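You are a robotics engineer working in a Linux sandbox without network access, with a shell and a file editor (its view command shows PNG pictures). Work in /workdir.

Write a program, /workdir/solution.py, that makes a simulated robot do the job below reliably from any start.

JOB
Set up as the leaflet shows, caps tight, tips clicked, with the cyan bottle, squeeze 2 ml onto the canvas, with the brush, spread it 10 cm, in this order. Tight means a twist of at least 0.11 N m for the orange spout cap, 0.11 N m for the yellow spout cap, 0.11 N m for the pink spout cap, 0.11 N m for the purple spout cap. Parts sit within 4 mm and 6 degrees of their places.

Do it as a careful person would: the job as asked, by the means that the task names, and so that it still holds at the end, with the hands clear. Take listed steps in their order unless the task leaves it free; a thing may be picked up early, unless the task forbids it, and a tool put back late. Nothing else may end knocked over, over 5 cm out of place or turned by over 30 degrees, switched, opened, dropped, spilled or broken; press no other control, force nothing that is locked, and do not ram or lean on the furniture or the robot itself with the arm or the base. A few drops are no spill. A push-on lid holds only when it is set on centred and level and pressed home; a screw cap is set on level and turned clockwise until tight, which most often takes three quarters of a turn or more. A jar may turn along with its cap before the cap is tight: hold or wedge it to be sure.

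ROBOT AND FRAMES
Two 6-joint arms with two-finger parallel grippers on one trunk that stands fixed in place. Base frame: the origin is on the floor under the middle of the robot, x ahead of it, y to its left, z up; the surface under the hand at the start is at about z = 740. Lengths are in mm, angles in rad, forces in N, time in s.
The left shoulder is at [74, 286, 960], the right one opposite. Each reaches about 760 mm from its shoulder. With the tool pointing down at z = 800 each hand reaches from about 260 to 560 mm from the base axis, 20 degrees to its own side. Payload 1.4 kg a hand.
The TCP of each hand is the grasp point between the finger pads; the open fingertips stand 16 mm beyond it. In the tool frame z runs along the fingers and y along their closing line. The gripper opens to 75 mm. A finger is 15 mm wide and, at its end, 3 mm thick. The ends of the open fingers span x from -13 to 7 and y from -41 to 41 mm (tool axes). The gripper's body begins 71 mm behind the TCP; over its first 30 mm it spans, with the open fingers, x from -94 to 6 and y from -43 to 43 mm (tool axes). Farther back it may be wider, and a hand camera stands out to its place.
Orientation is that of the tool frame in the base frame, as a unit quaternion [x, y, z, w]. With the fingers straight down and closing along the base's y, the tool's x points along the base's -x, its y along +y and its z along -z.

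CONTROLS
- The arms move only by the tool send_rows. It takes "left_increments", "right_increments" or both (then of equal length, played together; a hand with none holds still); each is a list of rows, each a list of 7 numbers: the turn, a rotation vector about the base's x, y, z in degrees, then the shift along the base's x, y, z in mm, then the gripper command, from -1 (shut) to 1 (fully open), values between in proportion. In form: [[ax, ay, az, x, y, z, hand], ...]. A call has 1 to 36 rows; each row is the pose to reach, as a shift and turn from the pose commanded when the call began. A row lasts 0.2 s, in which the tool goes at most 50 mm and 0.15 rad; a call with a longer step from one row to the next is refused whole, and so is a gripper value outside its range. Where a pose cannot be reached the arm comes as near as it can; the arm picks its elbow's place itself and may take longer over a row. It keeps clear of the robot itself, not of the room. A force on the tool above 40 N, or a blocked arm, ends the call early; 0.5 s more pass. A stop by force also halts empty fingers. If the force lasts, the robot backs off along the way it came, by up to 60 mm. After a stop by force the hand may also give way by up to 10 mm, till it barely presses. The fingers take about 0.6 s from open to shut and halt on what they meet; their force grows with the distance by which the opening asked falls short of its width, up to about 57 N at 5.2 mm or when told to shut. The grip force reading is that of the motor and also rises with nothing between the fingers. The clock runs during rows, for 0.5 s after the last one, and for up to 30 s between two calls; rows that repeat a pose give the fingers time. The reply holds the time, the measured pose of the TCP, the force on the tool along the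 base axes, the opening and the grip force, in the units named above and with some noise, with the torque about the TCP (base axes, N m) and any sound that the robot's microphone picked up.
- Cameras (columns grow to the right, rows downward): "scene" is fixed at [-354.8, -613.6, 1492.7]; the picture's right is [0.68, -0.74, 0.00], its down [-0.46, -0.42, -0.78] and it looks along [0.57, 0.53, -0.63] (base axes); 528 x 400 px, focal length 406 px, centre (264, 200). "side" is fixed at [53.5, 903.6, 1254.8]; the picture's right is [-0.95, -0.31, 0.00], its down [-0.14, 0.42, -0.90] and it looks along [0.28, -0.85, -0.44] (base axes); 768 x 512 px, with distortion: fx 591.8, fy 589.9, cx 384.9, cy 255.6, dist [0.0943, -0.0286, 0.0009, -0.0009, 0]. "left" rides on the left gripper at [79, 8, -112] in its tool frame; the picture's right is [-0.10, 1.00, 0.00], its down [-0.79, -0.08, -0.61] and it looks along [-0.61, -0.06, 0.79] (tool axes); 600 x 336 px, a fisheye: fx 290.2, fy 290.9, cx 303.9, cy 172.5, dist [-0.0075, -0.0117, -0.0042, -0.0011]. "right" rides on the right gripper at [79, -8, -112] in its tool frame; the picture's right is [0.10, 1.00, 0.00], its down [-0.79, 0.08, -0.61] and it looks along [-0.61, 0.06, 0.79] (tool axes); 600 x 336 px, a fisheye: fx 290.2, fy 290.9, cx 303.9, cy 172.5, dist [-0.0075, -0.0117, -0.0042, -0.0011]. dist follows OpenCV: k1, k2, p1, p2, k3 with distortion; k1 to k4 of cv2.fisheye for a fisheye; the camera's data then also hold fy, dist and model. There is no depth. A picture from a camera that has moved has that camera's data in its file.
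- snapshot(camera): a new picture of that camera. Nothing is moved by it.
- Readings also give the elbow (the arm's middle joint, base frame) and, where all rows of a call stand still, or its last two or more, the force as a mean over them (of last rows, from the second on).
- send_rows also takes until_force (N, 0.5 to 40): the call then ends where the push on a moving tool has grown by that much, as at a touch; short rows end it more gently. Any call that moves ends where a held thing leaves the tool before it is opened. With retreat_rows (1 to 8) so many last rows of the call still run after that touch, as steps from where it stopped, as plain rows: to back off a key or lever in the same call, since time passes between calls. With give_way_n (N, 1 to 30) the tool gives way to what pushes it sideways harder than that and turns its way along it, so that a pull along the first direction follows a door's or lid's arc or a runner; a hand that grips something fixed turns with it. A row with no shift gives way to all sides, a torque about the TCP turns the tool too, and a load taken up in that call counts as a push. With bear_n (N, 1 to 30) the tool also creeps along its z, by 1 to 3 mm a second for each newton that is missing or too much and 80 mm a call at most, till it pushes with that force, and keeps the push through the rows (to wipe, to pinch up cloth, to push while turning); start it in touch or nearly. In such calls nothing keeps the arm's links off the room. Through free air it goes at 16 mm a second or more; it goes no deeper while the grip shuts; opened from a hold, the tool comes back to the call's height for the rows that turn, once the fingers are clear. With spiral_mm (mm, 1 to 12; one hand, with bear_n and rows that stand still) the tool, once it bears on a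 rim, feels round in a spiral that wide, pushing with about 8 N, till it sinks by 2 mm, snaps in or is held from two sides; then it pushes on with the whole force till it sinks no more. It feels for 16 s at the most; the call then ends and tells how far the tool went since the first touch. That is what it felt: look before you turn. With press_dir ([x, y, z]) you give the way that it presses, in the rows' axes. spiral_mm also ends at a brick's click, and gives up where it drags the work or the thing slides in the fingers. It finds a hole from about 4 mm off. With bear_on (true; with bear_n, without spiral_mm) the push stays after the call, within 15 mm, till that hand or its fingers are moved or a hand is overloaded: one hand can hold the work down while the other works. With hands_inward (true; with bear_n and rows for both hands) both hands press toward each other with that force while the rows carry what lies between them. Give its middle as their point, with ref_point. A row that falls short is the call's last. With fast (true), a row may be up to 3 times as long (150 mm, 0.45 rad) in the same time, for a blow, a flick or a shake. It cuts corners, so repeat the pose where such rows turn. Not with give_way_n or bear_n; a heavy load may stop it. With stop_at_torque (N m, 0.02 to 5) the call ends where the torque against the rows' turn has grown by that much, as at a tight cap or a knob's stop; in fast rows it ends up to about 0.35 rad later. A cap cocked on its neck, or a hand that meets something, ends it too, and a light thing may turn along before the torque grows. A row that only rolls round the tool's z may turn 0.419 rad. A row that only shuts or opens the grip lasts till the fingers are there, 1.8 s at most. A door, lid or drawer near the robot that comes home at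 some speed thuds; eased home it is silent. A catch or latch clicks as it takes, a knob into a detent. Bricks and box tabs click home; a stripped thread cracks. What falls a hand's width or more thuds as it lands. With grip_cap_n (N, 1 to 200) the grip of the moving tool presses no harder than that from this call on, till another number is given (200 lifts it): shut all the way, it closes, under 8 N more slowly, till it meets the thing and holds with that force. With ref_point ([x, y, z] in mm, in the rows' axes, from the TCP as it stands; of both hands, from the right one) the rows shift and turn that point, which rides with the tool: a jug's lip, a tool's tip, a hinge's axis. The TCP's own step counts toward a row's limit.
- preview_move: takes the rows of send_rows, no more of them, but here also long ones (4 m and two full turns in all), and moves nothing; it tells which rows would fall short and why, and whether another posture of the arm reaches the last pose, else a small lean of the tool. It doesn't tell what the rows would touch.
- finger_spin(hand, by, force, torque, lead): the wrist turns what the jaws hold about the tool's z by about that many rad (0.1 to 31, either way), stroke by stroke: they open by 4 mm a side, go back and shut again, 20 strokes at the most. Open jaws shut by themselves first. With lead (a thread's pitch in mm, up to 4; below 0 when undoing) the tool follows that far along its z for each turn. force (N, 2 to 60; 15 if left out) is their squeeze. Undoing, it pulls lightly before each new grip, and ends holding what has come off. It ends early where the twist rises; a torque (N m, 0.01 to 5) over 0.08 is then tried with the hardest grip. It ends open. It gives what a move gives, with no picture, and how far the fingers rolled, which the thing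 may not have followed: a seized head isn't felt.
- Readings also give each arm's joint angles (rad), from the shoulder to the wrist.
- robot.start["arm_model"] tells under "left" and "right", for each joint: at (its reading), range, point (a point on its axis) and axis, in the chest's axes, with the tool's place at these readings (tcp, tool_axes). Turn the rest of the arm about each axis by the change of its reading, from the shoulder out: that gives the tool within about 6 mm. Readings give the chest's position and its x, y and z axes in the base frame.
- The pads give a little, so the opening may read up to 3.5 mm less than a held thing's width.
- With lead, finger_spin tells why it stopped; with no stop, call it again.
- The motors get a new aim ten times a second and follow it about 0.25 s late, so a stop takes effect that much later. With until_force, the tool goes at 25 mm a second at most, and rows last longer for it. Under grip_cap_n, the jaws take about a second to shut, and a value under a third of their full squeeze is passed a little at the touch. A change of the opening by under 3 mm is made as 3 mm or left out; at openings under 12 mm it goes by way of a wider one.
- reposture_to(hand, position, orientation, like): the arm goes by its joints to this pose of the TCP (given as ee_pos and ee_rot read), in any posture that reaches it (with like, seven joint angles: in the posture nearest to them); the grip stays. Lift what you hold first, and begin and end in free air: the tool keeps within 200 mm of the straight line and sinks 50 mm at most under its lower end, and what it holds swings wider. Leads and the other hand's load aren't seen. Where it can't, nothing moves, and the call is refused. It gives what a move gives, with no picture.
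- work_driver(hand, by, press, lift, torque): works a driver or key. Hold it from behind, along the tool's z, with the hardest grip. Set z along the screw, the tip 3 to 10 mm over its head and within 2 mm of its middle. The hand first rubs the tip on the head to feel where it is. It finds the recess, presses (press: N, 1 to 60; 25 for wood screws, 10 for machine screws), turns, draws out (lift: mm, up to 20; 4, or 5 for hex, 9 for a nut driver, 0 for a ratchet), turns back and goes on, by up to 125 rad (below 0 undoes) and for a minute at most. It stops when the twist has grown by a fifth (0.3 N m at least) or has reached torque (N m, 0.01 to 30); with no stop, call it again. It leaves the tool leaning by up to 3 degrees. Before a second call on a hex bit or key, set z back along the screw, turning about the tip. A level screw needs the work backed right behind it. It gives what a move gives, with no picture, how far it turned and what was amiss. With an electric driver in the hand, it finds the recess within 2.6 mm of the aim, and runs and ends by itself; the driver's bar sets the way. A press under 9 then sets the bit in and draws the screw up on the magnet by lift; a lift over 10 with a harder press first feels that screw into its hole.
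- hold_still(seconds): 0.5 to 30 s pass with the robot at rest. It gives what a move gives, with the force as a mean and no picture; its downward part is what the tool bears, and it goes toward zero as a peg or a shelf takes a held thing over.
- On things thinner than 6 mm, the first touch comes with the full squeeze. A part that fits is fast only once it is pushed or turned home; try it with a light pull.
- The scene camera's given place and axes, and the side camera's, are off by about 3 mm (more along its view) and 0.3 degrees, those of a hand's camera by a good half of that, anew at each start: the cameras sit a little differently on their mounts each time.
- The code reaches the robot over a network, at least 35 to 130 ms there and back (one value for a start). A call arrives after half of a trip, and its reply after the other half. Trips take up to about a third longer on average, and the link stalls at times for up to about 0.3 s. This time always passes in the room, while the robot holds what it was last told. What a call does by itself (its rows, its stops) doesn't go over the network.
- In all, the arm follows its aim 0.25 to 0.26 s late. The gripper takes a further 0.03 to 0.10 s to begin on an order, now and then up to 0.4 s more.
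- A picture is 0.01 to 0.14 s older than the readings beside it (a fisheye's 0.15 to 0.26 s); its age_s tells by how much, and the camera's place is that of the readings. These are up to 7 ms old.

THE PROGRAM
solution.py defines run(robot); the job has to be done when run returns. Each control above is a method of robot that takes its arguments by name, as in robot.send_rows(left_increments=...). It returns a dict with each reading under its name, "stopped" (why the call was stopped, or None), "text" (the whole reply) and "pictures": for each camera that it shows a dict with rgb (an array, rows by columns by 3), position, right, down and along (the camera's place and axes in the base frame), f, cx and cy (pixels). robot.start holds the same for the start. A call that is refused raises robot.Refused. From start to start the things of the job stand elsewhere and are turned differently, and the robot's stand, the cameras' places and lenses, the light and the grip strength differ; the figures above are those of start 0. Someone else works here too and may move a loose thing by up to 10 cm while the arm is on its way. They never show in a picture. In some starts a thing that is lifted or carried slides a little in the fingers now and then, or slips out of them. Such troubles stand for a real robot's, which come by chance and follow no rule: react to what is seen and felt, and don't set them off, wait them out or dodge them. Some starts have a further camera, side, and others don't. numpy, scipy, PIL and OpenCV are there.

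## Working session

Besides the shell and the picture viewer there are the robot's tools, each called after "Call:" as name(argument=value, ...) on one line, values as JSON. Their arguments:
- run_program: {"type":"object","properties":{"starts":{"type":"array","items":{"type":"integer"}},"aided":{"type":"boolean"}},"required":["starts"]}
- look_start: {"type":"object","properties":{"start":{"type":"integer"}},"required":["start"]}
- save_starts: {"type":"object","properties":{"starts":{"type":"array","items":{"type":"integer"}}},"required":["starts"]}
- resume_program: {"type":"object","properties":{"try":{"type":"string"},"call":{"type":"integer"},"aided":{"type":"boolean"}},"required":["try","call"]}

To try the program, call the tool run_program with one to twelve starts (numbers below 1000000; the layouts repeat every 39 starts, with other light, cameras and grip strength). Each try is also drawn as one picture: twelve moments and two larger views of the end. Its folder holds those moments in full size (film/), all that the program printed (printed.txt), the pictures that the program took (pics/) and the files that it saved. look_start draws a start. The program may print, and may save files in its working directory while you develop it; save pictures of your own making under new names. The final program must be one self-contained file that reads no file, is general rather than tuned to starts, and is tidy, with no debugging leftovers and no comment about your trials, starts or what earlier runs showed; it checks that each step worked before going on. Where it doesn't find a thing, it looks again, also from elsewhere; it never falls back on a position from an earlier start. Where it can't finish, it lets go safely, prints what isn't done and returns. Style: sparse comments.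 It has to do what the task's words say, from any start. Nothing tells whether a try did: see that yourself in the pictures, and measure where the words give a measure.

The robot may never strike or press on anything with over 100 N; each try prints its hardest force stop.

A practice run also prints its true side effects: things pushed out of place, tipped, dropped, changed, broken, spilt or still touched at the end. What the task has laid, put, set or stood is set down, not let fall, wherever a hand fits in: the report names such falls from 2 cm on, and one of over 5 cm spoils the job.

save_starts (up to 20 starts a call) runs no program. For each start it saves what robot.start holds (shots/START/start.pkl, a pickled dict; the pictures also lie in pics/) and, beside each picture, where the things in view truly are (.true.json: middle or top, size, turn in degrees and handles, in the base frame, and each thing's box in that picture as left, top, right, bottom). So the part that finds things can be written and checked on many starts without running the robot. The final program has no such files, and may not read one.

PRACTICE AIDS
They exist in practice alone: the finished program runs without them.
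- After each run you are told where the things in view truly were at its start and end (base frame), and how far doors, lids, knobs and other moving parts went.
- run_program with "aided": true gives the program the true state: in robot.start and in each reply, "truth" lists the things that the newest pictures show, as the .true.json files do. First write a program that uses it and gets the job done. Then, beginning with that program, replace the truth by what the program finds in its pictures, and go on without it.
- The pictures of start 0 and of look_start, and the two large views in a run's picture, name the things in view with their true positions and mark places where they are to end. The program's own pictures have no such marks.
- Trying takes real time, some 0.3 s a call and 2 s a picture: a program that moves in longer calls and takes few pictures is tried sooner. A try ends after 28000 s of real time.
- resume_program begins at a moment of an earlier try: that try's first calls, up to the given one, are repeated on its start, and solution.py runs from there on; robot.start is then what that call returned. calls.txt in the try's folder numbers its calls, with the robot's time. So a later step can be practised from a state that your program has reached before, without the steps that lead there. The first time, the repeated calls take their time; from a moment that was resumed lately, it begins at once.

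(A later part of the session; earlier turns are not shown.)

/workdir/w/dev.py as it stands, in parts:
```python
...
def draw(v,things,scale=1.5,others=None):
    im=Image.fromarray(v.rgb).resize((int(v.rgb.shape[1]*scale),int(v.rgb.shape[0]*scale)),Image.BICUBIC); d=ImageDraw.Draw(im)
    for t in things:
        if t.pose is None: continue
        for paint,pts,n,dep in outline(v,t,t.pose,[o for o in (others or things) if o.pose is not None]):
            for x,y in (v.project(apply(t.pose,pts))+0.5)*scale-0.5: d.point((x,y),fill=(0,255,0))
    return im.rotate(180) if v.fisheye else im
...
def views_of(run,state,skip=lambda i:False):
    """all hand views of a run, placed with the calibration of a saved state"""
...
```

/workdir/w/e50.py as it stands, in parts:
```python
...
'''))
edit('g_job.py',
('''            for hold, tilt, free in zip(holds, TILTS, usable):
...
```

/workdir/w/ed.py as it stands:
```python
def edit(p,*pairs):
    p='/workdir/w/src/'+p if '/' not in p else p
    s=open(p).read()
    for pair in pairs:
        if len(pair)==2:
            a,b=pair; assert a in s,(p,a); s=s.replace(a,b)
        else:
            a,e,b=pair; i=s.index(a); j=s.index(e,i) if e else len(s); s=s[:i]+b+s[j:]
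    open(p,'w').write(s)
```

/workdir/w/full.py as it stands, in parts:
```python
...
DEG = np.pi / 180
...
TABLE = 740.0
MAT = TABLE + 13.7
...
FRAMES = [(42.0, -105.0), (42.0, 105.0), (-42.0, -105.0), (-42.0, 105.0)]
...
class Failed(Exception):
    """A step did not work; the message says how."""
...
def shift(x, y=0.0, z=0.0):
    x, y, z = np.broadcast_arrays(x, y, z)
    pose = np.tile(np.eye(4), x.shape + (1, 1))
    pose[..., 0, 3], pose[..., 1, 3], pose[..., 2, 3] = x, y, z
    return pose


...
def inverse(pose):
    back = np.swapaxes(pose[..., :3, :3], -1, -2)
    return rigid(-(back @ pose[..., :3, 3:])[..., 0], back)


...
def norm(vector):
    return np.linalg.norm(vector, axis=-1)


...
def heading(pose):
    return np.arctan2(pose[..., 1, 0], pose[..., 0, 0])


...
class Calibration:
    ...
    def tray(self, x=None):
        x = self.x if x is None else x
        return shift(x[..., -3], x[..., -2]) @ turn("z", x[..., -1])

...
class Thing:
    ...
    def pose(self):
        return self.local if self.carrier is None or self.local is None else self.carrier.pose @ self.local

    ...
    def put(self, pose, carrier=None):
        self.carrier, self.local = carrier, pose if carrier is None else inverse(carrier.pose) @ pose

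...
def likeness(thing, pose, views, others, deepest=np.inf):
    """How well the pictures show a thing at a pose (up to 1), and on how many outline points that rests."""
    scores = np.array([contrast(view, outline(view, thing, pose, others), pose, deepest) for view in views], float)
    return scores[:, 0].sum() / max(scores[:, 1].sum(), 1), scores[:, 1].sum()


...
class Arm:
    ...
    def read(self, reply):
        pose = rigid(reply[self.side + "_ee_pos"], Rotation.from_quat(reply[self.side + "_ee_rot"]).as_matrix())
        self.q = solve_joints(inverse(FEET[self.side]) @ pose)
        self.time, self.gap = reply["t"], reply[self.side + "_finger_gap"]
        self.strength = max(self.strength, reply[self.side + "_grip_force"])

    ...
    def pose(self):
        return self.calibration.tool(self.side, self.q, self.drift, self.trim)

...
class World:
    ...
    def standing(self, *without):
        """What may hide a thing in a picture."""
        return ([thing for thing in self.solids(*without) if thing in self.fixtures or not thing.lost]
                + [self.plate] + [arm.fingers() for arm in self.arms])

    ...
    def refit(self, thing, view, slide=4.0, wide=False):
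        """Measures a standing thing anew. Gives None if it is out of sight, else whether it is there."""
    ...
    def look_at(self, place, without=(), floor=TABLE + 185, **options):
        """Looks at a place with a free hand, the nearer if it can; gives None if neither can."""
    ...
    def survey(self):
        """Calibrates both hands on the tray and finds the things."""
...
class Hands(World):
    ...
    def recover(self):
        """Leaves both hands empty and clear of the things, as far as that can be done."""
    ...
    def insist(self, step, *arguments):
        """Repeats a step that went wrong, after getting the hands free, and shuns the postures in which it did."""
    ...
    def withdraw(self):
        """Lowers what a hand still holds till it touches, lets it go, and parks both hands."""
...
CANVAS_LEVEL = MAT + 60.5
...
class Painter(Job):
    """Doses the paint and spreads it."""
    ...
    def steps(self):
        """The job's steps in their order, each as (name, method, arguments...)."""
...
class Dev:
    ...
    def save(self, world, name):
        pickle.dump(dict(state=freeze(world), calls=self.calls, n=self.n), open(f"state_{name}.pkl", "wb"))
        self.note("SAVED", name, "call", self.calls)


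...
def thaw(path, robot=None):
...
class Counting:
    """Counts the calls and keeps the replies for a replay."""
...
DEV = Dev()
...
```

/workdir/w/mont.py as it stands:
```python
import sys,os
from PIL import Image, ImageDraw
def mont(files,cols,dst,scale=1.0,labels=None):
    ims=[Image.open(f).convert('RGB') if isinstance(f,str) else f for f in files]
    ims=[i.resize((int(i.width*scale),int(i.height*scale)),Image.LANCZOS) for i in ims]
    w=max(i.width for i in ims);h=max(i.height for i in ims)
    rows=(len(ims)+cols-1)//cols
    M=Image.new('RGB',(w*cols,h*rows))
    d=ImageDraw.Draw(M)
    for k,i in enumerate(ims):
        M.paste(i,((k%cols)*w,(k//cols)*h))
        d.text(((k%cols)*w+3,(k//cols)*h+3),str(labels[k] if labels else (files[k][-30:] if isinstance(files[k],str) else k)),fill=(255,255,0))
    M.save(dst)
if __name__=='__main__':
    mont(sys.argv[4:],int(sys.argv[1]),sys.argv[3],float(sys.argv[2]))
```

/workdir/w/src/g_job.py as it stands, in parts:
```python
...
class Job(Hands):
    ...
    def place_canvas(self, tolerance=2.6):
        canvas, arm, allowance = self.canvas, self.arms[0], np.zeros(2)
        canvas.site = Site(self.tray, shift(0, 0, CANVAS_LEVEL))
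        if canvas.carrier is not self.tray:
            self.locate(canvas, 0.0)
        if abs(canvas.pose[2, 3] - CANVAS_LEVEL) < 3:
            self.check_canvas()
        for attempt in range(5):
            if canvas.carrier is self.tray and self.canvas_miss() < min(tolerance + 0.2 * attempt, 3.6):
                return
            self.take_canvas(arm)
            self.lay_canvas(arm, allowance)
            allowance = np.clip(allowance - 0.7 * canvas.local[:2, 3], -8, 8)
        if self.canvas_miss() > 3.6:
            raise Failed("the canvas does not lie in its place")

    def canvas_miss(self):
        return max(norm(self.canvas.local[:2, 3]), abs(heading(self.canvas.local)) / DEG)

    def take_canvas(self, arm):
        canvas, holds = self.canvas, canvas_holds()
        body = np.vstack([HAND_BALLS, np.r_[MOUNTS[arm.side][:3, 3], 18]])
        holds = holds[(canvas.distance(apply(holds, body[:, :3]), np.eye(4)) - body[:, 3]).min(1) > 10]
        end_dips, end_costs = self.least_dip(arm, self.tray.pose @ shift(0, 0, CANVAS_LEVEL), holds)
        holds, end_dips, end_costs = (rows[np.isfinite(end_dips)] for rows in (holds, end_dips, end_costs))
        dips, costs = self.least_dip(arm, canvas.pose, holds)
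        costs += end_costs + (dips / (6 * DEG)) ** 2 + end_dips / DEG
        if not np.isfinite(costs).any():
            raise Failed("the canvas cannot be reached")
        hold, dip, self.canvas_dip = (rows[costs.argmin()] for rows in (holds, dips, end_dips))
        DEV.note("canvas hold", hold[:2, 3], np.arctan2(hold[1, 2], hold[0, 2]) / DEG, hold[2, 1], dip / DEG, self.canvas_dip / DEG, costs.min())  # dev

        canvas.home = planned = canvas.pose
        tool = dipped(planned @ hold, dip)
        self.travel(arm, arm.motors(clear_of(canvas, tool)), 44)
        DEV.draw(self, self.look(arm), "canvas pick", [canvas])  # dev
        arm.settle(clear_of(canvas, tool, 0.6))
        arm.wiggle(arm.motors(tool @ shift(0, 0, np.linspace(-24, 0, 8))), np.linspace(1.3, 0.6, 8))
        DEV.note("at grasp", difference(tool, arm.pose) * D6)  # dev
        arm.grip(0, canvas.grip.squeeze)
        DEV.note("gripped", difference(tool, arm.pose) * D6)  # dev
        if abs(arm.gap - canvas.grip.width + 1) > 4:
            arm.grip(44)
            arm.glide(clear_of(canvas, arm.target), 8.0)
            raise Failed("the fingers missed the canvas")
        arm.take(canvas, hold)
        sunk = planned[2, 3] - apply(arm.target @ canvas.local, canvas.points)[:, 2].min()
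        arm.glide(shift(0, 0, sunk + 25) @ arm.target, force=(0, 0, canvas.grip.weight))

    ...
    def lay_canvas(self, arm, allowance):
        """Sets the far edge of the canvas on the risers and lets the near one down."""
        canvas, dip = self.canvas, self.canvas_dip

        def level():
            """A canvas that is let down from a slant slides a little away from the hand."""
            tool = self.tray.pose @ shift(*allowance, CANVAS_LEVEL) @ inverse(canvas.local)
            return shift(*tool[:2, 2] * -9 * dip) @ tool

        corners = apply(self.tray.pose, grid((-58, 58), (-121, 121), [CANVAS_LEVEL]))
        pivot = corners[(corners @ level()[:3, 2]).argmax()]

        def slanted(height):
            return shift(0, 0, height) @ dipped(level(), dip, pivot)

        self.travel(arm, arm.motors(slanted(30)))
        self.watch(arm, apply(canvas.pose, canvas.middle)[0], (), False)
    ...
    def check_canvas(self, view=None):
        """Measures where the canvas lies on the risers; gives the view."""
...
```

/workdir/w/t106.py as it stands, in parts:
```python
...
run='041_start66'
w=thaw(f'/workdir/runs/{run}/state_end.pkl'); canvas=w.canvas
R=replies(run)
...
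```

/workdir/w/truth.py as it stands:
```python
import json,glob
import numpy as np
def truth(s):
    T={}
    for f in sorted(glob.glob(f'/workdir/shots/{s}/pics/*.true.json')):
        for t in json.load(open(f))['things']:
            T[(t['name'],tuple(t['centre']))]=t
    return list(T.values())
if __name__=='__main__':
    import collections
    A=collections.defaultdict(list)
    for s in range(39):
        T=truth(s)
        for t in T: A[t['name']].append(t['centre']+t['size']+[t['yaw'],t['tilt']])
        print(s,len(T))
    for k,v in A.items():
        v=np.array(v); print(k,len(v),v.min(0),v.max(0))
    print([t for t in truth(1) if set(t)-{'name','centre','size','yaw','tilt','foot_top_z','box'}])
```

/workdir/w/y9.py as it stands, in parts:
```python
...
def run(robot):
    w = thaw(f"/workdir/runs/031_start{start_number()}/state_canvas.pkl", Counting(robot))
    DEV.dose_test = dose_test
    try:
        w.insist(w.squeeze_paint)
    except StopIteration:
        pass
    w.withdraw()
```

```bash
cd /workdir/runs; for d in 03[4-9]_* 04[01]_*; do [ -f $d/log.txt ] || continue; s=${d##*start}; grep -E "canvas hold|PLACED canvas" $d/log.txt | sed -E 's/^\[[^]]*\] //; s/ +/ /g' | awk -v L=$((s%39)) -v d=${d:0:3} '/canvas hold/{h=$0; n++; f=1} /PLACED/{if(f){sub(/canvas hold/,"",h); split($0,a,"[][]"); gsub(/ 0\. 0\. 0\./,"",a[2]); print d " L" L " #" n h " | " a[2]}; f=0}' ; done 2>/dev/null | awk '/ -1.00 | 122/' | sed 's/\.00//g' | sort -k2,2V -s | cut -c1-100; grep -E "canvas|touched|at grasp|gripped" 041_start66/log.txt | sed -n 1,70p | cut -c1-150 | grep -v gauge | tail -42
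```

```text
035 L0 #1 [ 8. 122.] -50 -1 13 20 28.16 | -4.8 1.5 0.58
035 L0 #2 [ 0. 122.] -75 -1 10 10 16.42 | 2.72 0.35 1.03
040 L0 #1 [ 8. 122.] -50 -1 13 20 28.22 | -2.19 -0.38 1.49
035 L3 #1 [ 8. 122.] -35 -1 0 13 19.67 | -0.95 -0.86 2.01
040 L3 #1 [ 8. 122.] -35 -1 0 13 20.07 | -2.17 -0.56 1.73
034 L4 #2 [ -8. 122.] -65 -1 3 3 9.63 |  0.43 1.69 -0.27
035 L6 #1 [ -8. 122.] -50 -1 13 16 25.98 | -3.33 -0.53 0.88
035 L6 #2 [ 0. 122.] -70 -1 7 7 15.58 | 1.73 1.36 0.66
034 L9 #1 [ 8. 122.] -40 -1 0 13 19.72 | -1.86 -1.26 1.57
034 L11 #1 [ 8. 122.] -40 -1 7 16 27.59 | -2.33 -1.1 1.5 
035 L11 #1 [ 8. 122.] -40 -1 7 16 27.40 | -3.07 -1.66 1.4 
035 L11 #2 [ 0. 122.] -65 -1 5 5 11.61 | 1.82 2.35 0.57
035 L11 #3 [ -8. 122.] -65 -1 5 5 11.98 | -1.85 0.53 0.5 
035 L13 #1 [ 0. 122.] -45 -1 7 16 23.13 | -2.37 -0.81 1.41
035 L14 #1 [ 8. 122.] -35 -1 0 10 17.01 | -2.36 0.09 1.16
036 L15 #1 [ 8. 122.] -40 -1 7 20 28.24 | -0.86 -2.61 1.91
040 L15 #1 [ 8. 122.] -40 -1 7 20 28.56 | -2.61 -2.35 2.4 
040 L15 #2 [ 0. 122.] -65 -1 10 7 15.98 | 0.22 2.59 0.43
040 L15 #3 [ 0. 122.] -65 -1 7 7 14.39 | -1.34 -0.03 0.16
036 L16 #1 [ 8. 122.] -35 -1 10 20 28.15 | -3.36 -6.27 1.36
036 L16 #2 [ 8. 122.] -55 -1 10 7 15.75 | 0.87 3.85 0.01
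036 L16 #3 [ 8. 122.] -55 -1 7 7 16.60 | 0.07 1.94 0.46
040 L16 #1 [ 8. 122.] -35 -1 10 20 28.15 |  1.31 -7.82 1.82
040 L16 #2 [ 8. 122.] -55 -1 10 7 15.84 | -1.7 6.15 0.18
040 L16 #3 [ 8. 122.] -55 -1 7 7 15.71 | -0.43 1.76 0.64
036 L18 #1 [ 8. 122.] -45 -1 10 20 28.99 | -1.11 -2.96 1.42
036 L18 #2 [ 0. 122.] -70 -1 10 7 17.78 | 0.43 3.84 0.83
036 L18 #3 [ -8. 122.] -70 -1 10 10 16.67 | -0.46 0.22 0.84
036 L19 #1 [ 8. 122.] -45 -1 5 13 21.59 | -1.58 1.02 1.29
040 L19 #1 [ 8. 122.] -40 -1 0 16 21.49 | -0.34 -0.39 1.42
036 L20 #1 [ 8. 122.] -35 -1 0 13 21.07 | -1.93 -0.89 1.94
036 L20 #2 [ 0. 122.] -60 -1 3 3 10.75 | -1.16 1.14 0.36
036 L21 #1 [ 0. 122.] -35 -1 5 16 23.20 | -4.7 -2.24 1.04
036 L21 #2 [ 0. 122.] -60 -1 5 5 12.77 | 2.28 2.11 0.47
036 L21 #3 [ 0. 122.] -60 -1 5 5 10.86 | 0.62 0.84 0.25
040 L21 #1 [ 8. 122.] -35 -1 3 16 25.21 | -3.32 -0.55 1.98
040 L21 #2 [ 8. 122.] -60 -1 5 5 12.76 | 1.8 1.76 0.77
036 L22 #1 [ 0. 122.] -45 -1 16 20 30.88 | -3.27 -0.62 1.92
036 L22 #2 [ 0. 122.] -65 -1 10 7 16.05 | 1.76 1.69 0.64
036 L26 #1 [ 8. 122.] -35 -1 10 16 24.24 | -2.41 -1.17 1.53
037 L27 #1 [ 8. 122.] -35 -1 7 28 36.24 |  18.07 -20.46 7.47
037 L27 #2 [ 0. 122.] -70 -1 10 7 17.02 | -9.38 9.77 0.35
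037 L27 #3 [ 8. 122.] -80 1 3 3 11.85 | 0.53 2.41 0.88
038 L27 #1 [ 0. 122.] -40 -1 16 20 36.09 | -4.43 -2.4 2.28
038 L27 #2 [ 0. 122.] -70 -1 3 7 15.64 | 0.82 2.59 0.54
039 L27 #1 [ 8. 122.] -40 -1 16 20 36.07 | -1.31 -6.5 1.74
039 L27 #2 [ 0. 122.] -65 -1 7 5 12.82 | -2. 6.18 -0.11
039 L27 #3 [ 0. 122.] -80 1 3 3 11.49 | 2.03 0.74 0.52
041 L27 #1 [ 0. 122.] -40 -1 16 20 36.83 | -1.88 -3.23 1.46
041 L27 #2 [ 0. 122.] -65 -1 5 5 14.52 | 0.73 3.25 0.41
041 L27 #3 [ 8. 122.] -80 1 3 3 12.36 | 0.82 0.95 0.55
037 L28 #1 [ 8. 122.] -35 -1 0 10 19.61 | -2.01 -1.06 0.9 
037 L33 #1 [ 8. 122.] -50 -1 13 20 27.71 | -2.57 -1.74 1.96
037 L33 #2 [ 0. 122.] -75 -1 10 10 16.10 | 2.21 2.53 1.01
037 L33 #3 [ 0. 122.] -75 -1 10 10 15.83 | -0.39 -0.35 1.08
040 L33 #1 [ 8. 122.] -50 -1 13 20 27.98 | -4.45 1.34 1.06
040 L33 #2 [ 0. 122.] -75 -1 10 10 15.80 | 1.7 1.16 0.08
037 L34 #1 [ 8. 122.] -35 -1 0 16 22.47 | -2.93 -3.98 1.93
037 L34 #2 [ 0. 122.] -65 -1 5 5 13.86 | 0.72 1.76 0.56
037 L34 #3 [ 0. 122.] -60 -1 7 7 12.63 | -0.32 0.34 0.87
039 L34 #1 [ 8. 122.] -35 -1 0 16 22.48 | -2.32 -3.6 1.69
039 L34 #2 [ 0. 122.] -65 -1 5 5 11.68 | 0.64 1.75 0.37
041 L34 #1 [ 8. 122.] -35 -1 0 16 22.69 | -2.41 -2.94 1.84
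041 L34 #2 [ 0. 122.] -65 -1 5 5 11.93 | 0.87 1.24 0.35
037 L35 #1 [ 8. 122.] -55 -1 10 16 22.67 | -1.87 2.5 1.81
037 L35 #2 [ 0. 122.] -80 -1 10 10 15.60 | 0.3 0.59 0.07
040 L35 #1 [ 8. 122.] -55 -1 10 16 22.60 | -2.31 1.14 1.2 
040 L35 #2 [ 0. 122.] -80 -1 10 10 15.84 | -0.53 0.28 0.54
037 L36 #2 [-16. 122.] -65 -1 10 5 18.69 | -12.27 20.87 0.92
037 L36 #3 [ 8. 122.] -50 -1 5 5 12.25 | -0.3 -7.28 0.43
037 L36 #4 [ 0. 122.] -55 -1 5 3 12.48 | -0.13 -2.87 0.22
[26 t48 c6] seek canvas (0.97, array([447.05, 432.63, 789.89]))
[34 t87 c60] canvas (array([447.05, 432.63, 789.89]), np.float64(0.16533141239782176))
[38 t98 c60] at grasp [1.26 0.02 0.26]  [319.81 320.14 739.96]
[57 t142 c63] at grasp [0.56 0.38 0.41]  [305.01 469.92 739.95]
[76 t182 c66] at grasp [0.36 0.61 0.45]  [229.23 336.85 740.02]
[97 t231 c70] at grasp [ 0.83 -0.03  0.2 ]  [217.92 248.14 740.1 ]
[124 t285 c75] STEP canvas
[132 t296 c77] refit canvas 0.93 60.00 [ 0.85  0.02  0.09  0.    0.   -0.22] [0.53 0.44]
[132 t296 c77] canvas hold [  0. 122.] -40.00 -1.00 16.00 20.00 36.83
[136 t310 c77] at grasp [ 0.85 -0.45  0.56  0.02 -0.23 -0.02]
[137 t311 c78] gripped [ -4.1   -0.31 -13.25   3.76   1.68  -1.35]
[143 t328 c78] measured canvas (np.float64(0.828186429780105), np.float64(87.0)) [373.28  97.   887.3 ] lean 19.41 
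[146 t332 c79] measured canvas (np.float64(0.896175579591231), np.float64(88.0)) [371.58  96.51 863.08] lean 19.96 
[146 t332 c79] canvas miss [ 1.18  1.47 -0.59  0.67 -0.63  0.17]
[149 t336 c79] measured canvas (np.float64(0.8907534421145261), np.float64(91.0)) [369.41  95.51 864.75] lean 20.19 
[149 t336 c79] canvas miss [-0.29  0.73  0.25  0.27  0.02  0.02]
[150 t339 c79] touched [ 1.    0.43 -0.68  0.01 -0.47 -0.04]
[155 t345 c80] refit canvas 0.92 64.00 [-1.88 -3.25 -0.15 -0.   -0.01  1.46] [0.41 0.41]
[155 t345 c80] PLACED canvas [-1.88 -3.23  0.    0.    0.    1.46]  [366.31  97.43]
[155 t345 c81] canvas hold [  0. 122.] -65.00 -1.00 5.00 5.00 14.52
[161 t370 c81] at grasp [-0.64 -0.22 -0.42 -0.13  0.28  0.12]
[162 t371 c81] gripped [-0.78 -0.29 -1.45  0.18  0.18  0.14]
[167 t380 c82] measured canvas (np.float64(0.8667111463949714), np.float64(71.0)) [369.71  97.99 852.27] lean 4.90 
[170 t384 c82] measured canvas (np.float64(0.9094027166497217), np.float64(73.0)) [370.47 101.63 832.04] lean 5.02 
[170 t384 c82] canvas miss [ 1.66  1.62 -1.42  0.29 -0.74  0.48]
[173 t388 c83] measured canvas (np.float64(0.9149721272786459), np.float64(75.0)) [368.31 102.05 832.9 ] lean 5.20 
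[173 t388 c83] canvas miss [ 0.46  1.98 -0.34  0.4  -0.48  0.09]
[176 t392 c84] measured canvas (np.float64(0.9148681474768597), np.float64(69.0)) [367.3  100.73 833.2 ] lean 5.15 
[176 t392 c84] canvas miss [-0.38  0.74 -0.7   0.09  0.15  0.12]
[177 t395 c84] touched [ 0.63  0.2  -0.92  0.14  0.04 -0.11]
[182 t400 c84] refit canvas 0.87 49.00 [ 0.71  3.29 -0.06  0.02 -0.02  0.4 ] [0.39 0.69]
[182 t400 c84] PLACED canvas [0.73 3.25 0.   0.   0.   0.41]  [366.27  97.47]
[182 t400 c85] canvas hold [  8. 122.] -80.00 1.00 3.00 3.00 12.36
[188 t423 c85] at grasp [ 1.49 -2.23 -3.19  0.49 -1.07 -0.45]
[189 t424 c85] gripped [ 0.73 -2.09 -3.67  0.32 -0.76 -0.42]
[194 t432 c86] measured canvas (np.float64(0.8519093159879192), np.float64(89.0)) [363.88  95.74 847.78] lean 2.76 
[197 t437 c86] measured canvas (np.float64(0.9146226247151693), np.float64(99.0)) [365.85  98.1  826.27] lean 3.19 
[197 t437 c86] canvas miss [-0.94  0.32 -2.13  0.25 -0.58 -0.14]
[198 t440 c86] touched [-0.51 -0.9   0.19  0.26 -0.51  0.04]
[203 t445 c87] refit canvas 0.89 72.00 [ 0.77  1.04 -0.16  0.01 -0.01  0.53] [0.35 0.4 ]
[203 t445 c87] PLACED canvas [0.82 0.95 0.   0.   0.   0.55]  [366.2   97.48]
[207 t461 c89] at grasp [0.18 0.38 0.  ]  [ 417.76 -222.21  740.26]
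```

```bash
cd /workdir/w; sed -n 74,140p dev.py; cat devhooks.py | head -90; cat t107.py; cat mockall.sh; grep -n "def likeness" -A22 src/c_things.py; grep -n "convincing" src/c_things.py
```

```text
import time

def replies(run):
    out=[]
    with open(f'/workdir/runs/{run}/replies.pkl','rb') as f:
        while True:
            try: out.append(pickle.load(f))
            except EOFError: break
    return out
class Replay:
    class Refused(Exception): pass
    def __init__(self,run,skip=0):
        self.R=replies(run); self.start=self.R[0][2]; self.i=1+skip
    def __getattr__(self,name):
        if name.startswith('__'): raise AttributeError(name)
        def call(**kw):
            n,k,r=self.R[self.i]; self.i+=1; assert n==name,(n,name,self.i)
            r=dict(r); r['pictures']={c:dict(p,rgb=cv2.imdecode(p['rgb'],1)) for c,p in r['pictures'].items()}
            return r
        return call
import full, os
def replay_survey(run):
    os.makedirs('/tmp/rp',exist_ok=True); os.chdir('/tmp/rp'); keep=[]
    w=World(Replay(run)); DEV.surveyed=lambda w,v: keep.extend(v); w.survey(); os.chdir('/workdir/w'); return w,keep
def views_of(run,state,skip=lambda i:False):
    """all hand views of a run, placed with the calibration of a saved state"""
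    w=thaw(f'/workdir/runs/{state}'); out=[]; gap={}
    for t in w.things: t.local=None
    for i,(n,k,r) in enumerate(replies(run)):
        for s in FEET: gap[s]=r.get(s+'_finger_gap',gap.get(s))
        if n=='snapshot' and k['camera'] in FEET and not skip(i):
            s=k['camera']; p=r['pictures'][s]; p=dict(p,rgb=cv2.imdecode(p['rgb'],1))
            q=solve_joints(inverse(FEET[s])@View.stated_pose(p)@inverse(MOUNTS[s])); pose,doubt=w.calibration.expect(s,q,0*q)
            v=View(p,pose,doubt+spread(.7,.1)); v.clear&=1-v.silhouette(finger_hulls(gap[s]),3,w.calibration.mount(s)); v.white=w.white[s]; v.side=s; v.call=i; v.gap=gap[s]; v.q=q
            f=fit_camera(v,w.tray.pose); v.share=0 if f is None else f[3]
            if v.share>0.5: v.pose=f[0]
            v.cache={}; out.append(v)
    return w,out


import pickle, time, os
from PIL import Image, ImageDraw
np.set_printoptions(precision=2, suppress=True, linewidth=200)


class Dev:
    def __init__(self):
        self.log, self.n, self.calls, self.t, self.sends = None, 0, 0, 0, []
        self.quiet = False
    def note(self, *a):
        if self.log is None:
            self.log = open("log.txt", "w")
        print(f"[{self.calls} t{self.t:.0f} c{time.process_time():.0f}]", *[f"{x:.2f}" if isinstance(x, (float, np.floating)) else x for x in a], file=self.log, flush=True)
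    def sent(self, arm, reply, options):
        self.t = reply["t"]
        s = arm.side
        self.note("  sent", s[0], "lag", ((arm.aim - arm.q) * 1000).round(), "miss", difference(arm.target, arm.pose)[:3].round(1), "gap", arm.gap, "gf", reply[s + "_grip_force"],
                  "F", reply.get(s + "_mean force", reply[s + "_ft_force"]), "T", reply[s + "_wrist_torque"], options or "", reply["stopped"] or "")
        extra = [l for l in reply["text"].split("\n") if not l.startswith(("t:", "left_", "right_", "chest ", "left joints", "right joints")) and l.strip()]
        if extra and extra != [reply["stopped"]]:
            self.note("  TEXT", extra)
    def viewed(self, world, view):
        self.n += 1
        view.n, self.world = self.n, world
        self.note("view", self.n, view.arm.side, "placed" if view.placed else "-", "tray", world.calibration.x[-3:] * (1, 1, 57.3))
    def draw(self, world, view, tag="", things=None, scale=1.5):
        im = Image.fromarray(view.rgb).resize((int(view.rgb.shape[1] * scale), int(view.rgb.shape[0] * scale)), Image.BICUBIC)
        d = ImageDraw.Draw(im)
        for t in things or world.things:
            if t.local is None or norm(t.pose[:3, 3] - view.eye) > 700: continue
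            for paint, pts, n, dep in outline(view, t, t.pose, world.standing() if things else ()):
                for x, y in (view.project(apply(t.pose, pts)) + 0.5) * scale - 0.5: d.point((x, y), fill=(255, 0, 0) if t.lost else (0, 255, 0))
        P = apply(world.tray.pose, TRAY_POINTS)
        for x, y in (view.project(P)[view.sees(P)] + 0.5) * scale - 0.5: d.point((x, y), fill=(255, 255, 0))
        im = im.rotate(180) if view.fisheye else im
        ImageDraw.Draw(im).text((5, 20), f"{view.n} {tag}", fill=(255, 255, 0))
        os.makedirs("v", exist_ok=True); im.save(f"v/{view.n:03d}.jpg", quality=88)
    def surveyed(self, world, views):
        for v in views: self.draw(world, v, "survey")
        for t in world.things: self.note(t.name, None if t.lost else (t.pose[:3, 3], heading(t.pose) / DEG))
        for side in FEET: self.note(side, world.calibration.part(side) / Calibration.UNITS)
    def save(self, world, name):
        pickle.dump(dict(state=freeze(world), calls=self.calls, n=self.n), open(f"state_{name}.pkl", "wb"))
        self.note("SAVED", name, "call", self.calls)


def freeze(obj):
    import io
    class P(pickle.Pickler):
        def persistent_id(self, o):
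            if isinstance(o, Counting): return "robot"
            if isinstance(o, type) and globals().get(o.__name__) is o and o.__module__ == __name__: return "class " + o.__name__
    b = io.BytesIO(); P(b).dump(obj); return b.getvalue()


def thaw(path, robot=None):
    import io
    D = pickle.load(open(path, "rb"))
    class U(pickle.Unpickler):
        def persistent_load(self, pid): return robot if pid == "robot" else globals()[pid[6:]]
    DEV.calls, DEV.n = D["calls"], D["n"]
    return U(io.BytesIO(D["state"])).load()


class Counting:
    """Counts the calls and keeps the replies for a replay."""
    def __init__(self, robot):
        self.robot, self.start, self.Refused = robot, robot.start, robot.Refused
        self.file = open("replies.pkl", "wb")
        self.keep(robot.start, "start", {})
    def keep(self, reply, name, kw):
        slim = dict(reply); DEV.last_truth = reply.get("truth") or getattr(DEV, "last_truth", [])
        if name != "start":
            slim["pictures"] = {c: dict(p, rgb=cv2.imencode(".png", p["rgb"])[1]) for c, p in (reply.get("pictures") or {}).items()}
        pickle.dump((name, kw, slim), self.file); self.file.flush()
    def __getattr__(self, name):
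        if name.startswith("__"): raise AttributeError(name)
        def call(**kw):
            reply = getattr(self.robot, name)(**kw)
            DEV.calls += 1
            self.keep(reply, name, kw)
            return reply
        return call


DEV = Dev()
D6 = (1, 1, 1, 57.3, 57.3, 57.3)

from dev import *
import glob,sys
DEV.note=lambda *a:None
def aims(self, arm, place, hold, sink):
    azimuth, dip, spin = grid(np.arange(0, 360, 15), (20, 30, 40), np.arange(0, 360, 15)).T * DEG
    poses = shift(*place) @ turn("z", azimuth) @ shift(-THROW, 0, 32) @ turn("y", np.pi / 2 + dip) @ turn("z", spin) @ NOZZLE
    way = np.array([shift(0,0,-sink) @ poses @ hold, poses @ DRAWN_BACK @ hold])
    return poses, self.rate_way(arm, way, 45, (self.cyan,), True) + 12 * (dip - 35 * DEG) ** 2 + 8 * way[0, :, 2, 1] ** 2
seen=set()
for f in sorted(glob.glob('/workdir/runs/0[34][0-9]_*/state_checking_the_canvas.pkl'))[::-1]:
    s=int(f.split('start')[1].split('/')[0])
    if s%39 in seen or (s%39)%2!=int(sys.argv[1]): continue
    try: w=thaw(f)
    except Exception as e: continue
    if w.cyan.local is None or w.brush.local is None: continue
    seen.add(s%39); out=[]
    for a in w.arms: a.shunned=[]
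    for sink in 7,:

        spot,way=w.plan_painting(); place=apply(w.canvas.pose,spot)[0]
        cost,arm,hold=w.plan_squeeze(place)
        if arm is None: out.append('NONE'); continue
        poses,costs=w.aims(arm,place,hold); p=poses[costs.argmin()]
        cl=w.clearance(arm,arm.motors(p@hold)[None],45,(w.cyan,),False,False)[0]
        out.append('%s y%+d cost %5.1f clr %5.1f dip %d close %.2f'%(arm.side[0],spot[1],cost,cl,round(lean(p)/DEG-90),(p@hold)[2,1]))
    print(s%39,s,' | '.join(out),flush=True)
#!/bin/bash
for r in "$@"; do echo "== $r: $(nice -n 19 python t20.py $r 2>&1 | grep -v ' sim \|^  \|Traceback' | tail -2 | cut -c1-150 | tr '\n' ' ')"; done
194:def likeness(thing, pose, views, others, deepest=np.inf):
195-    """How well the pictures show a thing at a pose (up to 1), and on how many outline points that rests."""
196-    scores = np.array([contrast(view, outline(view, thing, pose, others), pose, deepest) for view in views], float)
197-    return scores[:, 0].sum() / max(scores[:, 1].sum(), 1), scores[:, 1].sum()
198-
199-
200-def thing_edges(view, thing, pose, others, reach):
201-    found = []
202-    for paint, points, normals, _ in outline(view, thing, pose, others):
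203-        pixels = view.project(apply(pose, points))
204-        outward = view.project(apply(pose, points + normals)) - pixels
205-        outward /= norm(outward)[:, None] + 1e-9
206-        steps, share, clear = view.profiles(view.layer(paint), pixels, outward, reach + 2.5)
207-        if reach > 2.5 and paint != "hollow":
208-            offset, height, good = peaks(-ndimage.gaussian_filter1d(share, 2.0, order=1)[:, 4:-4], steps[4:-4])
209-            good &= height > 0.06
210-        else:
211-            tint = view.profiles(view.tint(paint), pixels, outward, reach + 2.5)[1]
212-            offset, height, good = peaks(-ndimage.gaussian_filter1d(tint, 1.5, order=1)[:, 4:-4], steps[4:-4])
213-            good &= (share[:, :6].max(1) - share[:, -4:].min(1) > (0.1 if paint == "hollow" else 0.45))
214-        good &= clear[np.arange(len(good)), np.searchsorted(steps, offset + 1.5)]
215-        found.append(np.c_[points, pixels + (offset[:, None] + 0.35) * outward, outward][good])
216-    return np.vstack(found + [np.zeros((0, 7))])
84:        self.convincing = 0.3 if kind == "cup" else 0.45
```

```bash
cd /workdir/w; ls ../runs/041_start66 ../runs/037_start66 | tr '\n' ' '; cat > t110.py <<'E'
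from dev import *
import glob,sys,re
DEV.note=lambda *a:None
for d in sorted(glob.glob('/workdir/runs/03[5-7]_*')+glob.glob('/workdir/runs/041_*'))[int(sys.argv[1])::2]:
    run=d.split('/')[-1]
    try: L=open(d+'/log.txt').read()
    except: continue
    calls=[int(m) for m in re.findall(r'\[(\d+) t\d+ c\d+\] canvas miss',L)]
    placed=[int(m) for m in re.findall(r'\[(\d+) t\d+ c\d+\] PLACED canvas',L)]
    st=[f for f in ('state_canvas.pkl','state_end.pkl') if os.path.exists(d+'/'+f)]
    if not calls or not st: continue
    want=(calls[-1],calls[-1]-1)
    try: w,V=views_of(run,run+'/'+st[0],lambda i:i not in want)
    except Exception as e: print(run,'x',e); continue
    for k,r in enumerate(w.risers): r.put(w.tray.pose@shift(*FRAMES[k],MAT))
    w.canvas.put(w.tray.pose@shift(0,0,CANVAS_LEVEL+8))
    out=[]
    for v in V:
        s=[likeness(r,r.pose,[v],[w.tray,w.canvas]+[o for o in w.risers if o is not r]) for r in w.risers]
        out.append(v.side[0]+' %.2f '%v.share+' '.join('%.2f/%2d'%x for x in s))
    print(run,' | '.join(out),flush=True)
E
(python t110.py 0 > /tmp/a0.txt 2>&1 & python t110.py 1 > /tmp/a1.txt 2>&1; wait); cat /tmp/a0.txt /tmp/a1.txt | sort; grep -n "^FRAMES" src/*.py
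```

```text
../runs/037_start66: calls.txt film film.png log.txt pics printed.txt replies.pkl solution.py state_brush_back.pkl state_canvas.pkl state_checking_the_canvas.pkl state_cyan_bottle_back.pkl state_drip_cup.pkl state_end.pkl state_finding_the_paint.pkl state_orange_bottle.pkl state_orange_cap.pkl state_orange_tip.pkl state_pink_bottle.pkl state_pink_cap.pkl state_pink_tip.pkl state_purple_bottle.pkl state_purple_cap.pkl state_purple_tip.pkl state_riser_1.pkl state_riser_2.pkl state_riser_3.pkl state_riser_4.pkl state_spreading_the_paint.pkl state_squeezing_the_paint.pkl state_survey.pkl state_yellow_bottle.pkl state_yellow_cap.pkl state_yellow_tip.pkl v  ../runs/041_start66: calls.txt film film.png log.txt pics printed.txt replies.pkl solution.py state_end.pkl state_survey.pkl v 035_start39 r 0.53 0.00/ 0 0.00/ 0 0.00/ 0 0.00/ 0 | l 0.63 0.00/ 0 0.58/72 0.00/ 0 0.90/63
035_start40 r 0.61 0.00/ 0 0.00/ 0 0.00/ 0 0.11/23 | l 0.49 0.00/ 0 0.53/27 0.00/ 0 0.67/42
035_start41 r 0.45 0.00/ 3 0.00/ 0 0.00/ 0 0.66/20 | l 0.73 0.00/ 0 0.32/38 0.00/ 0 0.06/17
035_start42 r 0.55 0.00/ 0 0.00/ 0 0.74/27 0.00/ 0 | l 0.61 0.00/ 0 0.00/ 0 0.00/ 0 0.82/80
035_start44 r 0.66 0.00/ 0 0.00/ 0 0.00/ 0 0.13/28 | l 0.95 0.00/ 0 0.22/35 0.00/ 0 0.00/ 0
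035_start45 r 0.49 0.00/ 0 0.00/ 0 0.02/ 7 0.00/ 0 | l 0.57 0.00/ 0 0.53/68 0.00/ 0 0.79/69
035_start49 r 0.51 0.00/ 0 0.00/ 0 0.00/ 0 0.00/ 0 | l 0.65 0.00/ 0 0.70/31 0.00/ 0 0.61/35
035_start50 r 0.28 0.00/ 0 0.00/ 0 -0.10/25 0.00/ 0 | l 0.32 0.12/15 0.34/46 0.00/ 0 0.89/88
035_start52 r 0.60 0.00/ 0 0.00/ 0 0.00/ 0 0.00/ 0 | l 0.72 0.00/ 0 0.83/41 0.00/ 0 0.83/72
035_start53 r 0.50 0.00/ 0 0.00/ 0 0.71/37 0.85/32 | l 0.58 0.00/ 0 0.00/ 0 0.00/ 0 0.77/88
036_start54 r 0.57 0.00/ 0 0.00/ 0 0.00/ 0 0.00/ 0 | l 0.80 0.00/ 0 0.00/ 0 0.00/ 0 0.81/21
036_start55 r 0.47 0.00/ 0 0.00/ 0 0.75/33 0.70/ 4 | l 0.59 0.00/ 0 0.54/51 0.00/ 0 0.96/55
036_start56 r 0.49 0.00/ 0 0.00/ 0 0.00/ 0 0.00/ 2 | l 0.45 0.00/ 0 0.69/31 0.00/ 0 0.62/50
036_start57 r 0.53 0.00/ 0 0.00/ 0 0.00/ 0 0.00/ 0 | l 0.64 0.00/ 0 0.59/54 0.00/ 0 0.88/80
036_start58 r 0.56 0.00/ 0 0.00/ 0 0.75/28 0.00/ 0 | l 0.64 0.00/ 0 0.63/39 0.00/ 0 0.81/79
036_start59 r 0.14 0.00/ 0 0.00/ 0 0.61/37 0.00/ 0 | l 0.25 0.15/15 0.24/45 0.00/ 0 0.85/96
036_start60 r 0.49 0.00/ 0 0.00/ 0 0.00/ 0 0.00/ 0 | l 0.55 0.00/ 3 0.42/49 0.00/ 0 0.93/70
036_start61 r 0.59 0.00/ 0 0.00/ 0 0.00/ 0 0.00/ 0 | l 0.55 0.00/ 0 0.51/56 0.00/ 0 0.81/64
036_start62 r 0.57 0.00/ 0 0.00/ 0 0.00/ 0 0.63/36 | l 0.93 0.06/15 0.00/ 0 0.00/ 0 0.00/ 0
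036_start63 r 0.51 0.00/ 0 0.00/ 0 0.00/ 0 0.29/ 6 | l 0.61 0.00/ 0 0.54/36 0.00/ 0 0.41/33
036_start64 r 0.52 0.00/ 0 0.00/ 0 0.00/ 0 0.00/ 0 | l 0.81 0.00/ 0 0.42/32 0.00/ 0 0.25/29
036_start65 r 0.54 0.00/ 0 0.00/ 0 0.17/23 0.00/ 0 | l 0.72 0.00/ 0 0.00/ 0 0.00/ 0 0.66/64
037_start66 r 0.52 0.00/ 0 0.00/ 0 0.62/40 0.00/ 0 | l 0.42 0.00/ 3 0.58/91 0.42/ 8 0.43/52
037_start67 r 0.53 0.00/ 0 0.00/ 0 0.81/33 0.00/ 0 | l 0.56 0.00/ 0 0.07/ 4 0.00/ 0 0.80/89
037_start68 r 0.53 0.00/ 0 0.00/ 0 0.00/29 0.00/ 0 | l 0.66 0.00/ 4 0.45/28 0.50/30 0.28/28
037_start69 r 0.43 0.00/ 0 0.00/ 0 0.28/ 4 0.12/11 | l 0.84 0.07/15 0.00/10 0.00/ 0 0.00/ 0
037_start70 r 0.52 0.00/ 0 0.00/ 0 0.00/31 0.00/ 0 | l 0.72 0.00/ 0 0.41/28 0.40/28 0.28/27
037_start71 r 0.54 0.00/ 0 0.00/ 0 0.00/ 0 0.00/ 2 | l 0.92 0.08/19 0.00/ 2 0.00/12 0.00/ 0
037_start72 r 0.43 0.00/ 0 0.00/ 0 0.72/36 0.65/27 | l 0.66 0.00/ 0 0.61/72 0.00/ 0 0.86/85
037_start73 r 0.24 0.00/ 0 0.00/ 0 0.64/38 0.71/31 | l 0.23 0.00/ 0 0.45/50 0.00/ 0 0.85/61
037_start74 r 0.57 0.00/ 0 0.00/ 0 0.01/20 0.00/ 0 | l 0.61 0.00/ 0 0.68/74 0.00/ 0 0.91/63
037_start75 r 0.39 0.00/ 0 0.00/ 0 0.00/ 0 0.00/ 0 | l 0.44 0.00/ 0 0.27/42 0.00/ 0 0.88/95
037_start76 r 0.54 0.00/ 3 0.00/ 0 0.00/ 0 0.59/21 | l 0.73 0.00/ 0 0.29/41 0.00/ 0 0.09/12
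037_start77 r 0.46 0.13/21 0.00/ 0 0.00/ 0 0.17/ 7 | l 0.29 0.00/ 0 0.69/28 0.00/ 0 0.69/77
041_start66 r 0.50 0.00/ 0 0.00/ 0 0.09/19 -0.01/28 | l 0.40 0.02/ 4 0.63/92 0.19/ 8 0.44/51
041_start73 r 0.62 0.00/ 0 0.00/ 0 0.00/ 0 0.13/20 | l 0.48 0.00/ 0 0.39/53 0.00/ 0 0.83/66
src/a_base.py:24:FRAMES = [(42.0, -105.0), (42.0, 105.0), (-42.0, -105.0), (-42.0, 105.0)]
```

```bash
cd /workdir/w; cp -r src src_old13; cat > /tmp/e1.py <<'E'
import sys; sys.path.insert(0,'/workdir/w')
from ed import edit
edit('g_job.py',
('''            self.take_canvas(arm)
            self.lay_canvas(arm, allowance)
            allowance = np.clip(allowance - 0.7 * canvas.local[:2, 3], -8, 8)
        if self.canvas_miss() > 3.6:
            raise Failed("the canvas does not lie in its place")

    def canvas_miss(self):
        return max(norm(self.canvas.local[:2, 3]), abs(heading(self.canvas.local)) / DEG)
''','''            shifted = canvas.carrier is self.tray
            self.take_canvas(arm)
            self.lay_canvas(arm, allowance)
            if self.canvas_miss() > 9:
                self.check_risers()
            elif shifted:
                allowance = allowance - 0.7 * canvas.local[:2, 3]
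        if self.canvas_miss() > 3.6:
            raise Failed("the canvas does not lie in its place")

    def canvas_miss(self):
        return max(norm(self.canvas.local[:2, 3]), abs(heading(self.canvas.local)) / (1.4 * DEG))

    def check_risers(self):
        """Looks at the risers from the side, since a canvas that was dragged may have tipped one."""
        for riser in self.risers:
            foot = riser.pose[:3, 3] + (0, 0, 20)
            view = self.look_at(foot, (riser,), TABLE + 130, across=foot + (0, 0, 100))
            DEV.note("RISER CHECK", riser.local[:2, 3], view and (view.arm.side, view.placed, view.eye - foot, likeness(riser, riser.pose, [view], self.standing(riser))))  # dev
            if view: DEV.draw(self, view, "riser check", [riser])  # dev
            if view is not None and view.placed and self.refit(riser, view, 2.0) is False:
                DEV.note("RISER ALARM")  # dev
'''),
('''        costs += end_costs + (dips / (6 * DEG)) ** 2 + end_dips / DEG
''','''        toward_rack = holds[:, 0, 0] > 0
        costs += end_costs + (dips / (6 * DEG)) ** 2 + end_dips / DEG + 15 * toward_rack
'''),
('''        canvas, dip = self.canvas, self.canvas_dip

        def level():
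            """A canvas that is let down from a slant slides a little away from the hand."""
            tool = self.tray.pose @ shift(*allowance, CANVAS_LEVEL) @ inverse(canvas.local)
            return shift(*tool[:2, 2] * -9 * dip) @ tool
''','''        canvas, dip = self.canvas, self.canvas_dip
        # A canvas that is let down from a slant slides a little away from the edge by which it was held.
        aim = allowance + 35 * dip ** 2 * np.trunc(arm.hold[:2, 3] / (59, 121))

        def level():
            return self.tray.pose @ shift(*aim, CANVAS_LEVEL) @ inverse(canvas.local)
'''))
E
python /tmp/e1.py; cat > y13.py <<'E'
def run(robot):
    w = Painter(Counting(robot)); w.survey(); DEV.save(w, "survey")
    for name, *step in w.steps():
        if not name.startswith(("riser", "canvas")): continue
        DEV.note("STEP", name)
        w.insist(*step)
    DEV.save(w, "canvas")
    w.check_canvas()
    w.check_risers()
    for k in range(2):
        DEV.note("STEP relay")
        try:
            w.take_canvas(w.arms[0]); w.lay_canvas(w.arms[0], np.zeros(2))
        except Failed as e:
            DEV.note("TROUBLE", e); w.recover()
    w.withdraw(); DEV.save(w, "end")
E
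cat build.py; cat > t111.py <<'E'
from dev import *
import glob,sys
class Stop(Exception): pass
def note(*a):
    if a[0]=='canvas hold': out.append(' '.join('%s'%np.round(x,1) for x in a[1:])); raise Stop
DEV.note=note
seen=set()
for f in sorted(glob.glob('/workdir/runs/03[4-7]_*/state_drip_cup.pkl'))[::-1]:
    s=int(f.split('start')[1].split('/')[0])
    if s%39 in seen or (s%39)%2!=int(sys.argv[1]): continue
    seen.add(s%39); out=[]
    for st in 'riser_4','canvas','drip_cup':
        w=thaw(f.replace('drip_cup',st))
        for a in w.arms: a.shunned=[]
        try: w.take_canvas(w.arms[0])
        except Stop: pass
        except Failed as e: out.append(str(e))
    print('%2d'%(s%39),s,' | '.join(out),flush=True)
E
(python t111.py 0 > /tmp/a0.txt 2>&1 & python t111.py 1 > /tmp/a1.txt 2>&1; wait); cat /tmp/a0.txt /tmp/a1.txt | sort -n | sed 's/\.0 / /g'
```

```text
import sys,glob,re
src=''.join(open(f).read() for f in sorted(glob.glob('/workdir/w/src/*.py')))
if len(sys.argv)>1 and sys.argv[1]=='final':
    src=''.join(l for l in src.splitlines(True) if not l.rstrip().endswith('# dev'))
else:
    src+=open('/workdir/w/devhooks.py').read()+''.join('\n\n'+open(f).read() for f in sys.argv[1:])
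compile(src,'solution.py','exec')
open('/workdir/solution.py','w').write(src); print(len(src.splitlines()),'lines')
 0 39 [  8. 122.] -50 -1 13 20 28.2 | [ -8. 122.] -75 -1 10 10 16.4 | [  0. 122.] -75 -1 10 10 16.4
 1 40 [-60.  16.] 30 1 16 7 19.3 | [  0. 122.] -60 -1 3 3 8.8 | [  0. 122.] -60 -1 3 3 9.2
 2 41 [-60. -16.] 25 1 16 0 12 | [-60. -48.] 20 1 0 0 5.7 | [-60. -48.] 20 1 0 0 5.9
 3 42 [  8. 122.] -35 -1 0 13 19.6 | [  0. 122.] -65 -1 3 3 9.1 | [  0. 122.] -65 -1 3 3 9.5
 4 43 [-60.  16.] 30 1 16 7 20.1 | [ -8. 122.] -65 -1 3 3 9.8 | [  0. 122.] -55 -1 5 5 10.4
 5 44 [-60. -16.] 20 1 16 0 13.6 | [-60. -32.] 15 1 0 0 3.8 | [-60. -32.] 15 1 0 0 3.8
 6 45 [  0. 122.] -50 -1 10 16 25.5 | [ -8. 122.] -70 -1 7 7 14.8 | [ -8. 122.] -70 -1 7 7 15.5
 7 46 [-60.  48.] 30 1 20 7 23.3 | [-60.  48.] 30 1 7 7 13.2 | [  0. 122.] -65 -1 7 7 13.3
 8 47 [-60.  16.] 25 1 16 3 14.4 | [-60. -16.] 20 1 3 3 6.6 | [-60. -16.] 20 1 3 3 6.6
 9 48 [  8. 122.] -40 -1 0 13 19.7 | [  0. 122.] -65 -1 5 3 10.8 | [  0. 122.] -65 -1 5 3 10.9
10 49 [-60.  16.] 15 1 20 0 14.5 | [-60.  16.] 15 1 0 0 4 | [-60.  16.] 15 1 0 0 3.9
11 50 [  8. 122.] -40 -1 7 16 27.5 | [ -8. 122.] -65 -1 5 5 11.8 | [  0. 122.] -65 -1 5 5 11.7
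12 51 [-60. -32.] 30 1 16 10 22.4 | [  0. 122.] -65 -1 5 5 12.7 | [  0. 122.] -65 -1 5 5 12.6
13 52 [  8. 122.] -45 -1 7 16 23.2 | [  0. 122.] -65 -1 7 7 14 | [ -8. 122.] -70 -1 7 5 13.5
14 53 [  8. 122.] -35 -1 0 10 17 | [  0. 122.] -60 -1 3 3 7.6 | [  0. 122.] -60 -1 3 3 7.5
15 54 [  8. 122.] -40 -1 7 20 28.2 | [  0. 122.] -65 -1 10 7 14.8 | [  0. 122.] -65 -1 10 7 14.8
16 55 [  8. 122.] -35 -1 10 20 28.2 | [  8. 122.] -55 -1 7 7 17.4 | [  8. 122.] -55 -1 7 7 16.5
17 56 [-60.  32.] 20 1 13 0 9.3 | [-60.   0.] 10 1 0 0 2.7 | [-60. -16.] 10 1 0 0 2.7
18 57 [  8. 122.] -45 -1 10 20 28.9 | [ -8. 122.] -70 -1 10 10 16.8 | [ -8. 122.] -70 -1 10 10 17.3
19 58 [  8. 122.] -45 -1 5 13 21.6 | [  0. 122.] -65 -1 5 5 11.9 | [  0. 122.] -65 -1 5 5 11.3
20 59 [  8. 122.] -35 -1 0 13 21 | [  0. 122.] -65 -1 3 3 10.2 | [  8. 122.] -60 -1 5 3 10.1
21 60 [  0. 122.] -35 -1 5 16 23.4 | [  0. 122.] -60 -1 5 5 10.4 | [  0. 122.] -60 -1 5 5 10.0
22 61 [  8. 122.] -45 -1 16 20 30.8 | [  0. 122.] -65 -1 7 7 17 | [  0. 122.] -80 -1 10 10 17.7
23 62 [-60. -16.] 15 1 16 0 13.5 | [-60.  48.] 15 1 0 0 4.7 | [-60.  48.] 15 1 0 0 4.8
24 63 [-60.   0.] 20 1 16 0 15.7 | [-60.  16.] 15 1 3 3 6.3 | [-60. -32.] 15 1 0 0 4.4
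25 64 [-60.   0.] 15 1 20 0 14.7 | [-60.   0.] 15 1 0 0 4.6 | [-60.   0.] 15 1 0 0 5.0
26 65 [  8. 122.] -35 -1 10 16 24.2 | [  8. 122.] -55 -1 7 7 14.7 | [  8. 122.] -55 -1 7 7 14.2
27 66 [  8. 122.] -40 -1 16 20 36 | [ -8. 122.] -65 -1 5 5 13.4 | [  0. 122.] -65 -1 5 5 13.5
28 67 [  8. 122.] -35 -1 0 10 19.3 | [  0. 122.] -60 -1 3 3 8.3 | [  0. 122.] -60 -1 3 3 8.3
29 68 [-60.   0.] 30 1 13 7 17.6 | [  0. 122.] -60 -1 3 3 7.1 | [  0. 122.] -60 -1 3 3 6.9
30 69 [-60. -16.] 15 1 16 0 11.7 | [-60. -32.] 10 1 0 0 3.4 | [-60. -32.] 10 1 0 0 3.4
31 70 [-60. -16.] 30 1 16 7 19 | [  0. 122.] -60 -1 3 3 9.6 | [  0. 122.] -60 -1 3 3 9.8
32 71 [-60. -32.] 20 1 16 0 12.5 | [-60. -48.] 15 1 0 0 4.1 | [-60. -48.] 15 1 0 0 4.4
33 72 [  8. 122.] -50 -1 13 20 27.8 | [  0. 122.] -75 -1 10 10 15.8 | [  0. 122.] -75 -1 10 10 15.9
34 73 [  8. 122.] -35 -1 0 16 22.3 | [ -8. 122.] -65 -1 5 5 12.1 | [  0. 122.] -65 -1 5 5 11.6
35 74 [  8. 122.] -55 -1 10 16 22.6 | [  0. 122.] -75 -1 10 10 15.6 | [  0. 122.] -75 -1 10 10 15.7
36 75 [-60.  16.] 30 1 24 20 38.5 | [  0. 122.] -55 -1 5 3 12.3 | [  0. 122.] -55 -1 5 5 11.4
37 76 [-60. -16.] 25 1 16 0 12.2 | [-60. -48.] 20 1 0 0 5 | [-60. -48.] 20 1 0 0 5.0
38 77 [-60.  64.] 30 1 16 3 16.4 | [-60. -16.] 20 1 3 3 6.7 | [-60. -16.] 20 1 3 3 6.6
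```

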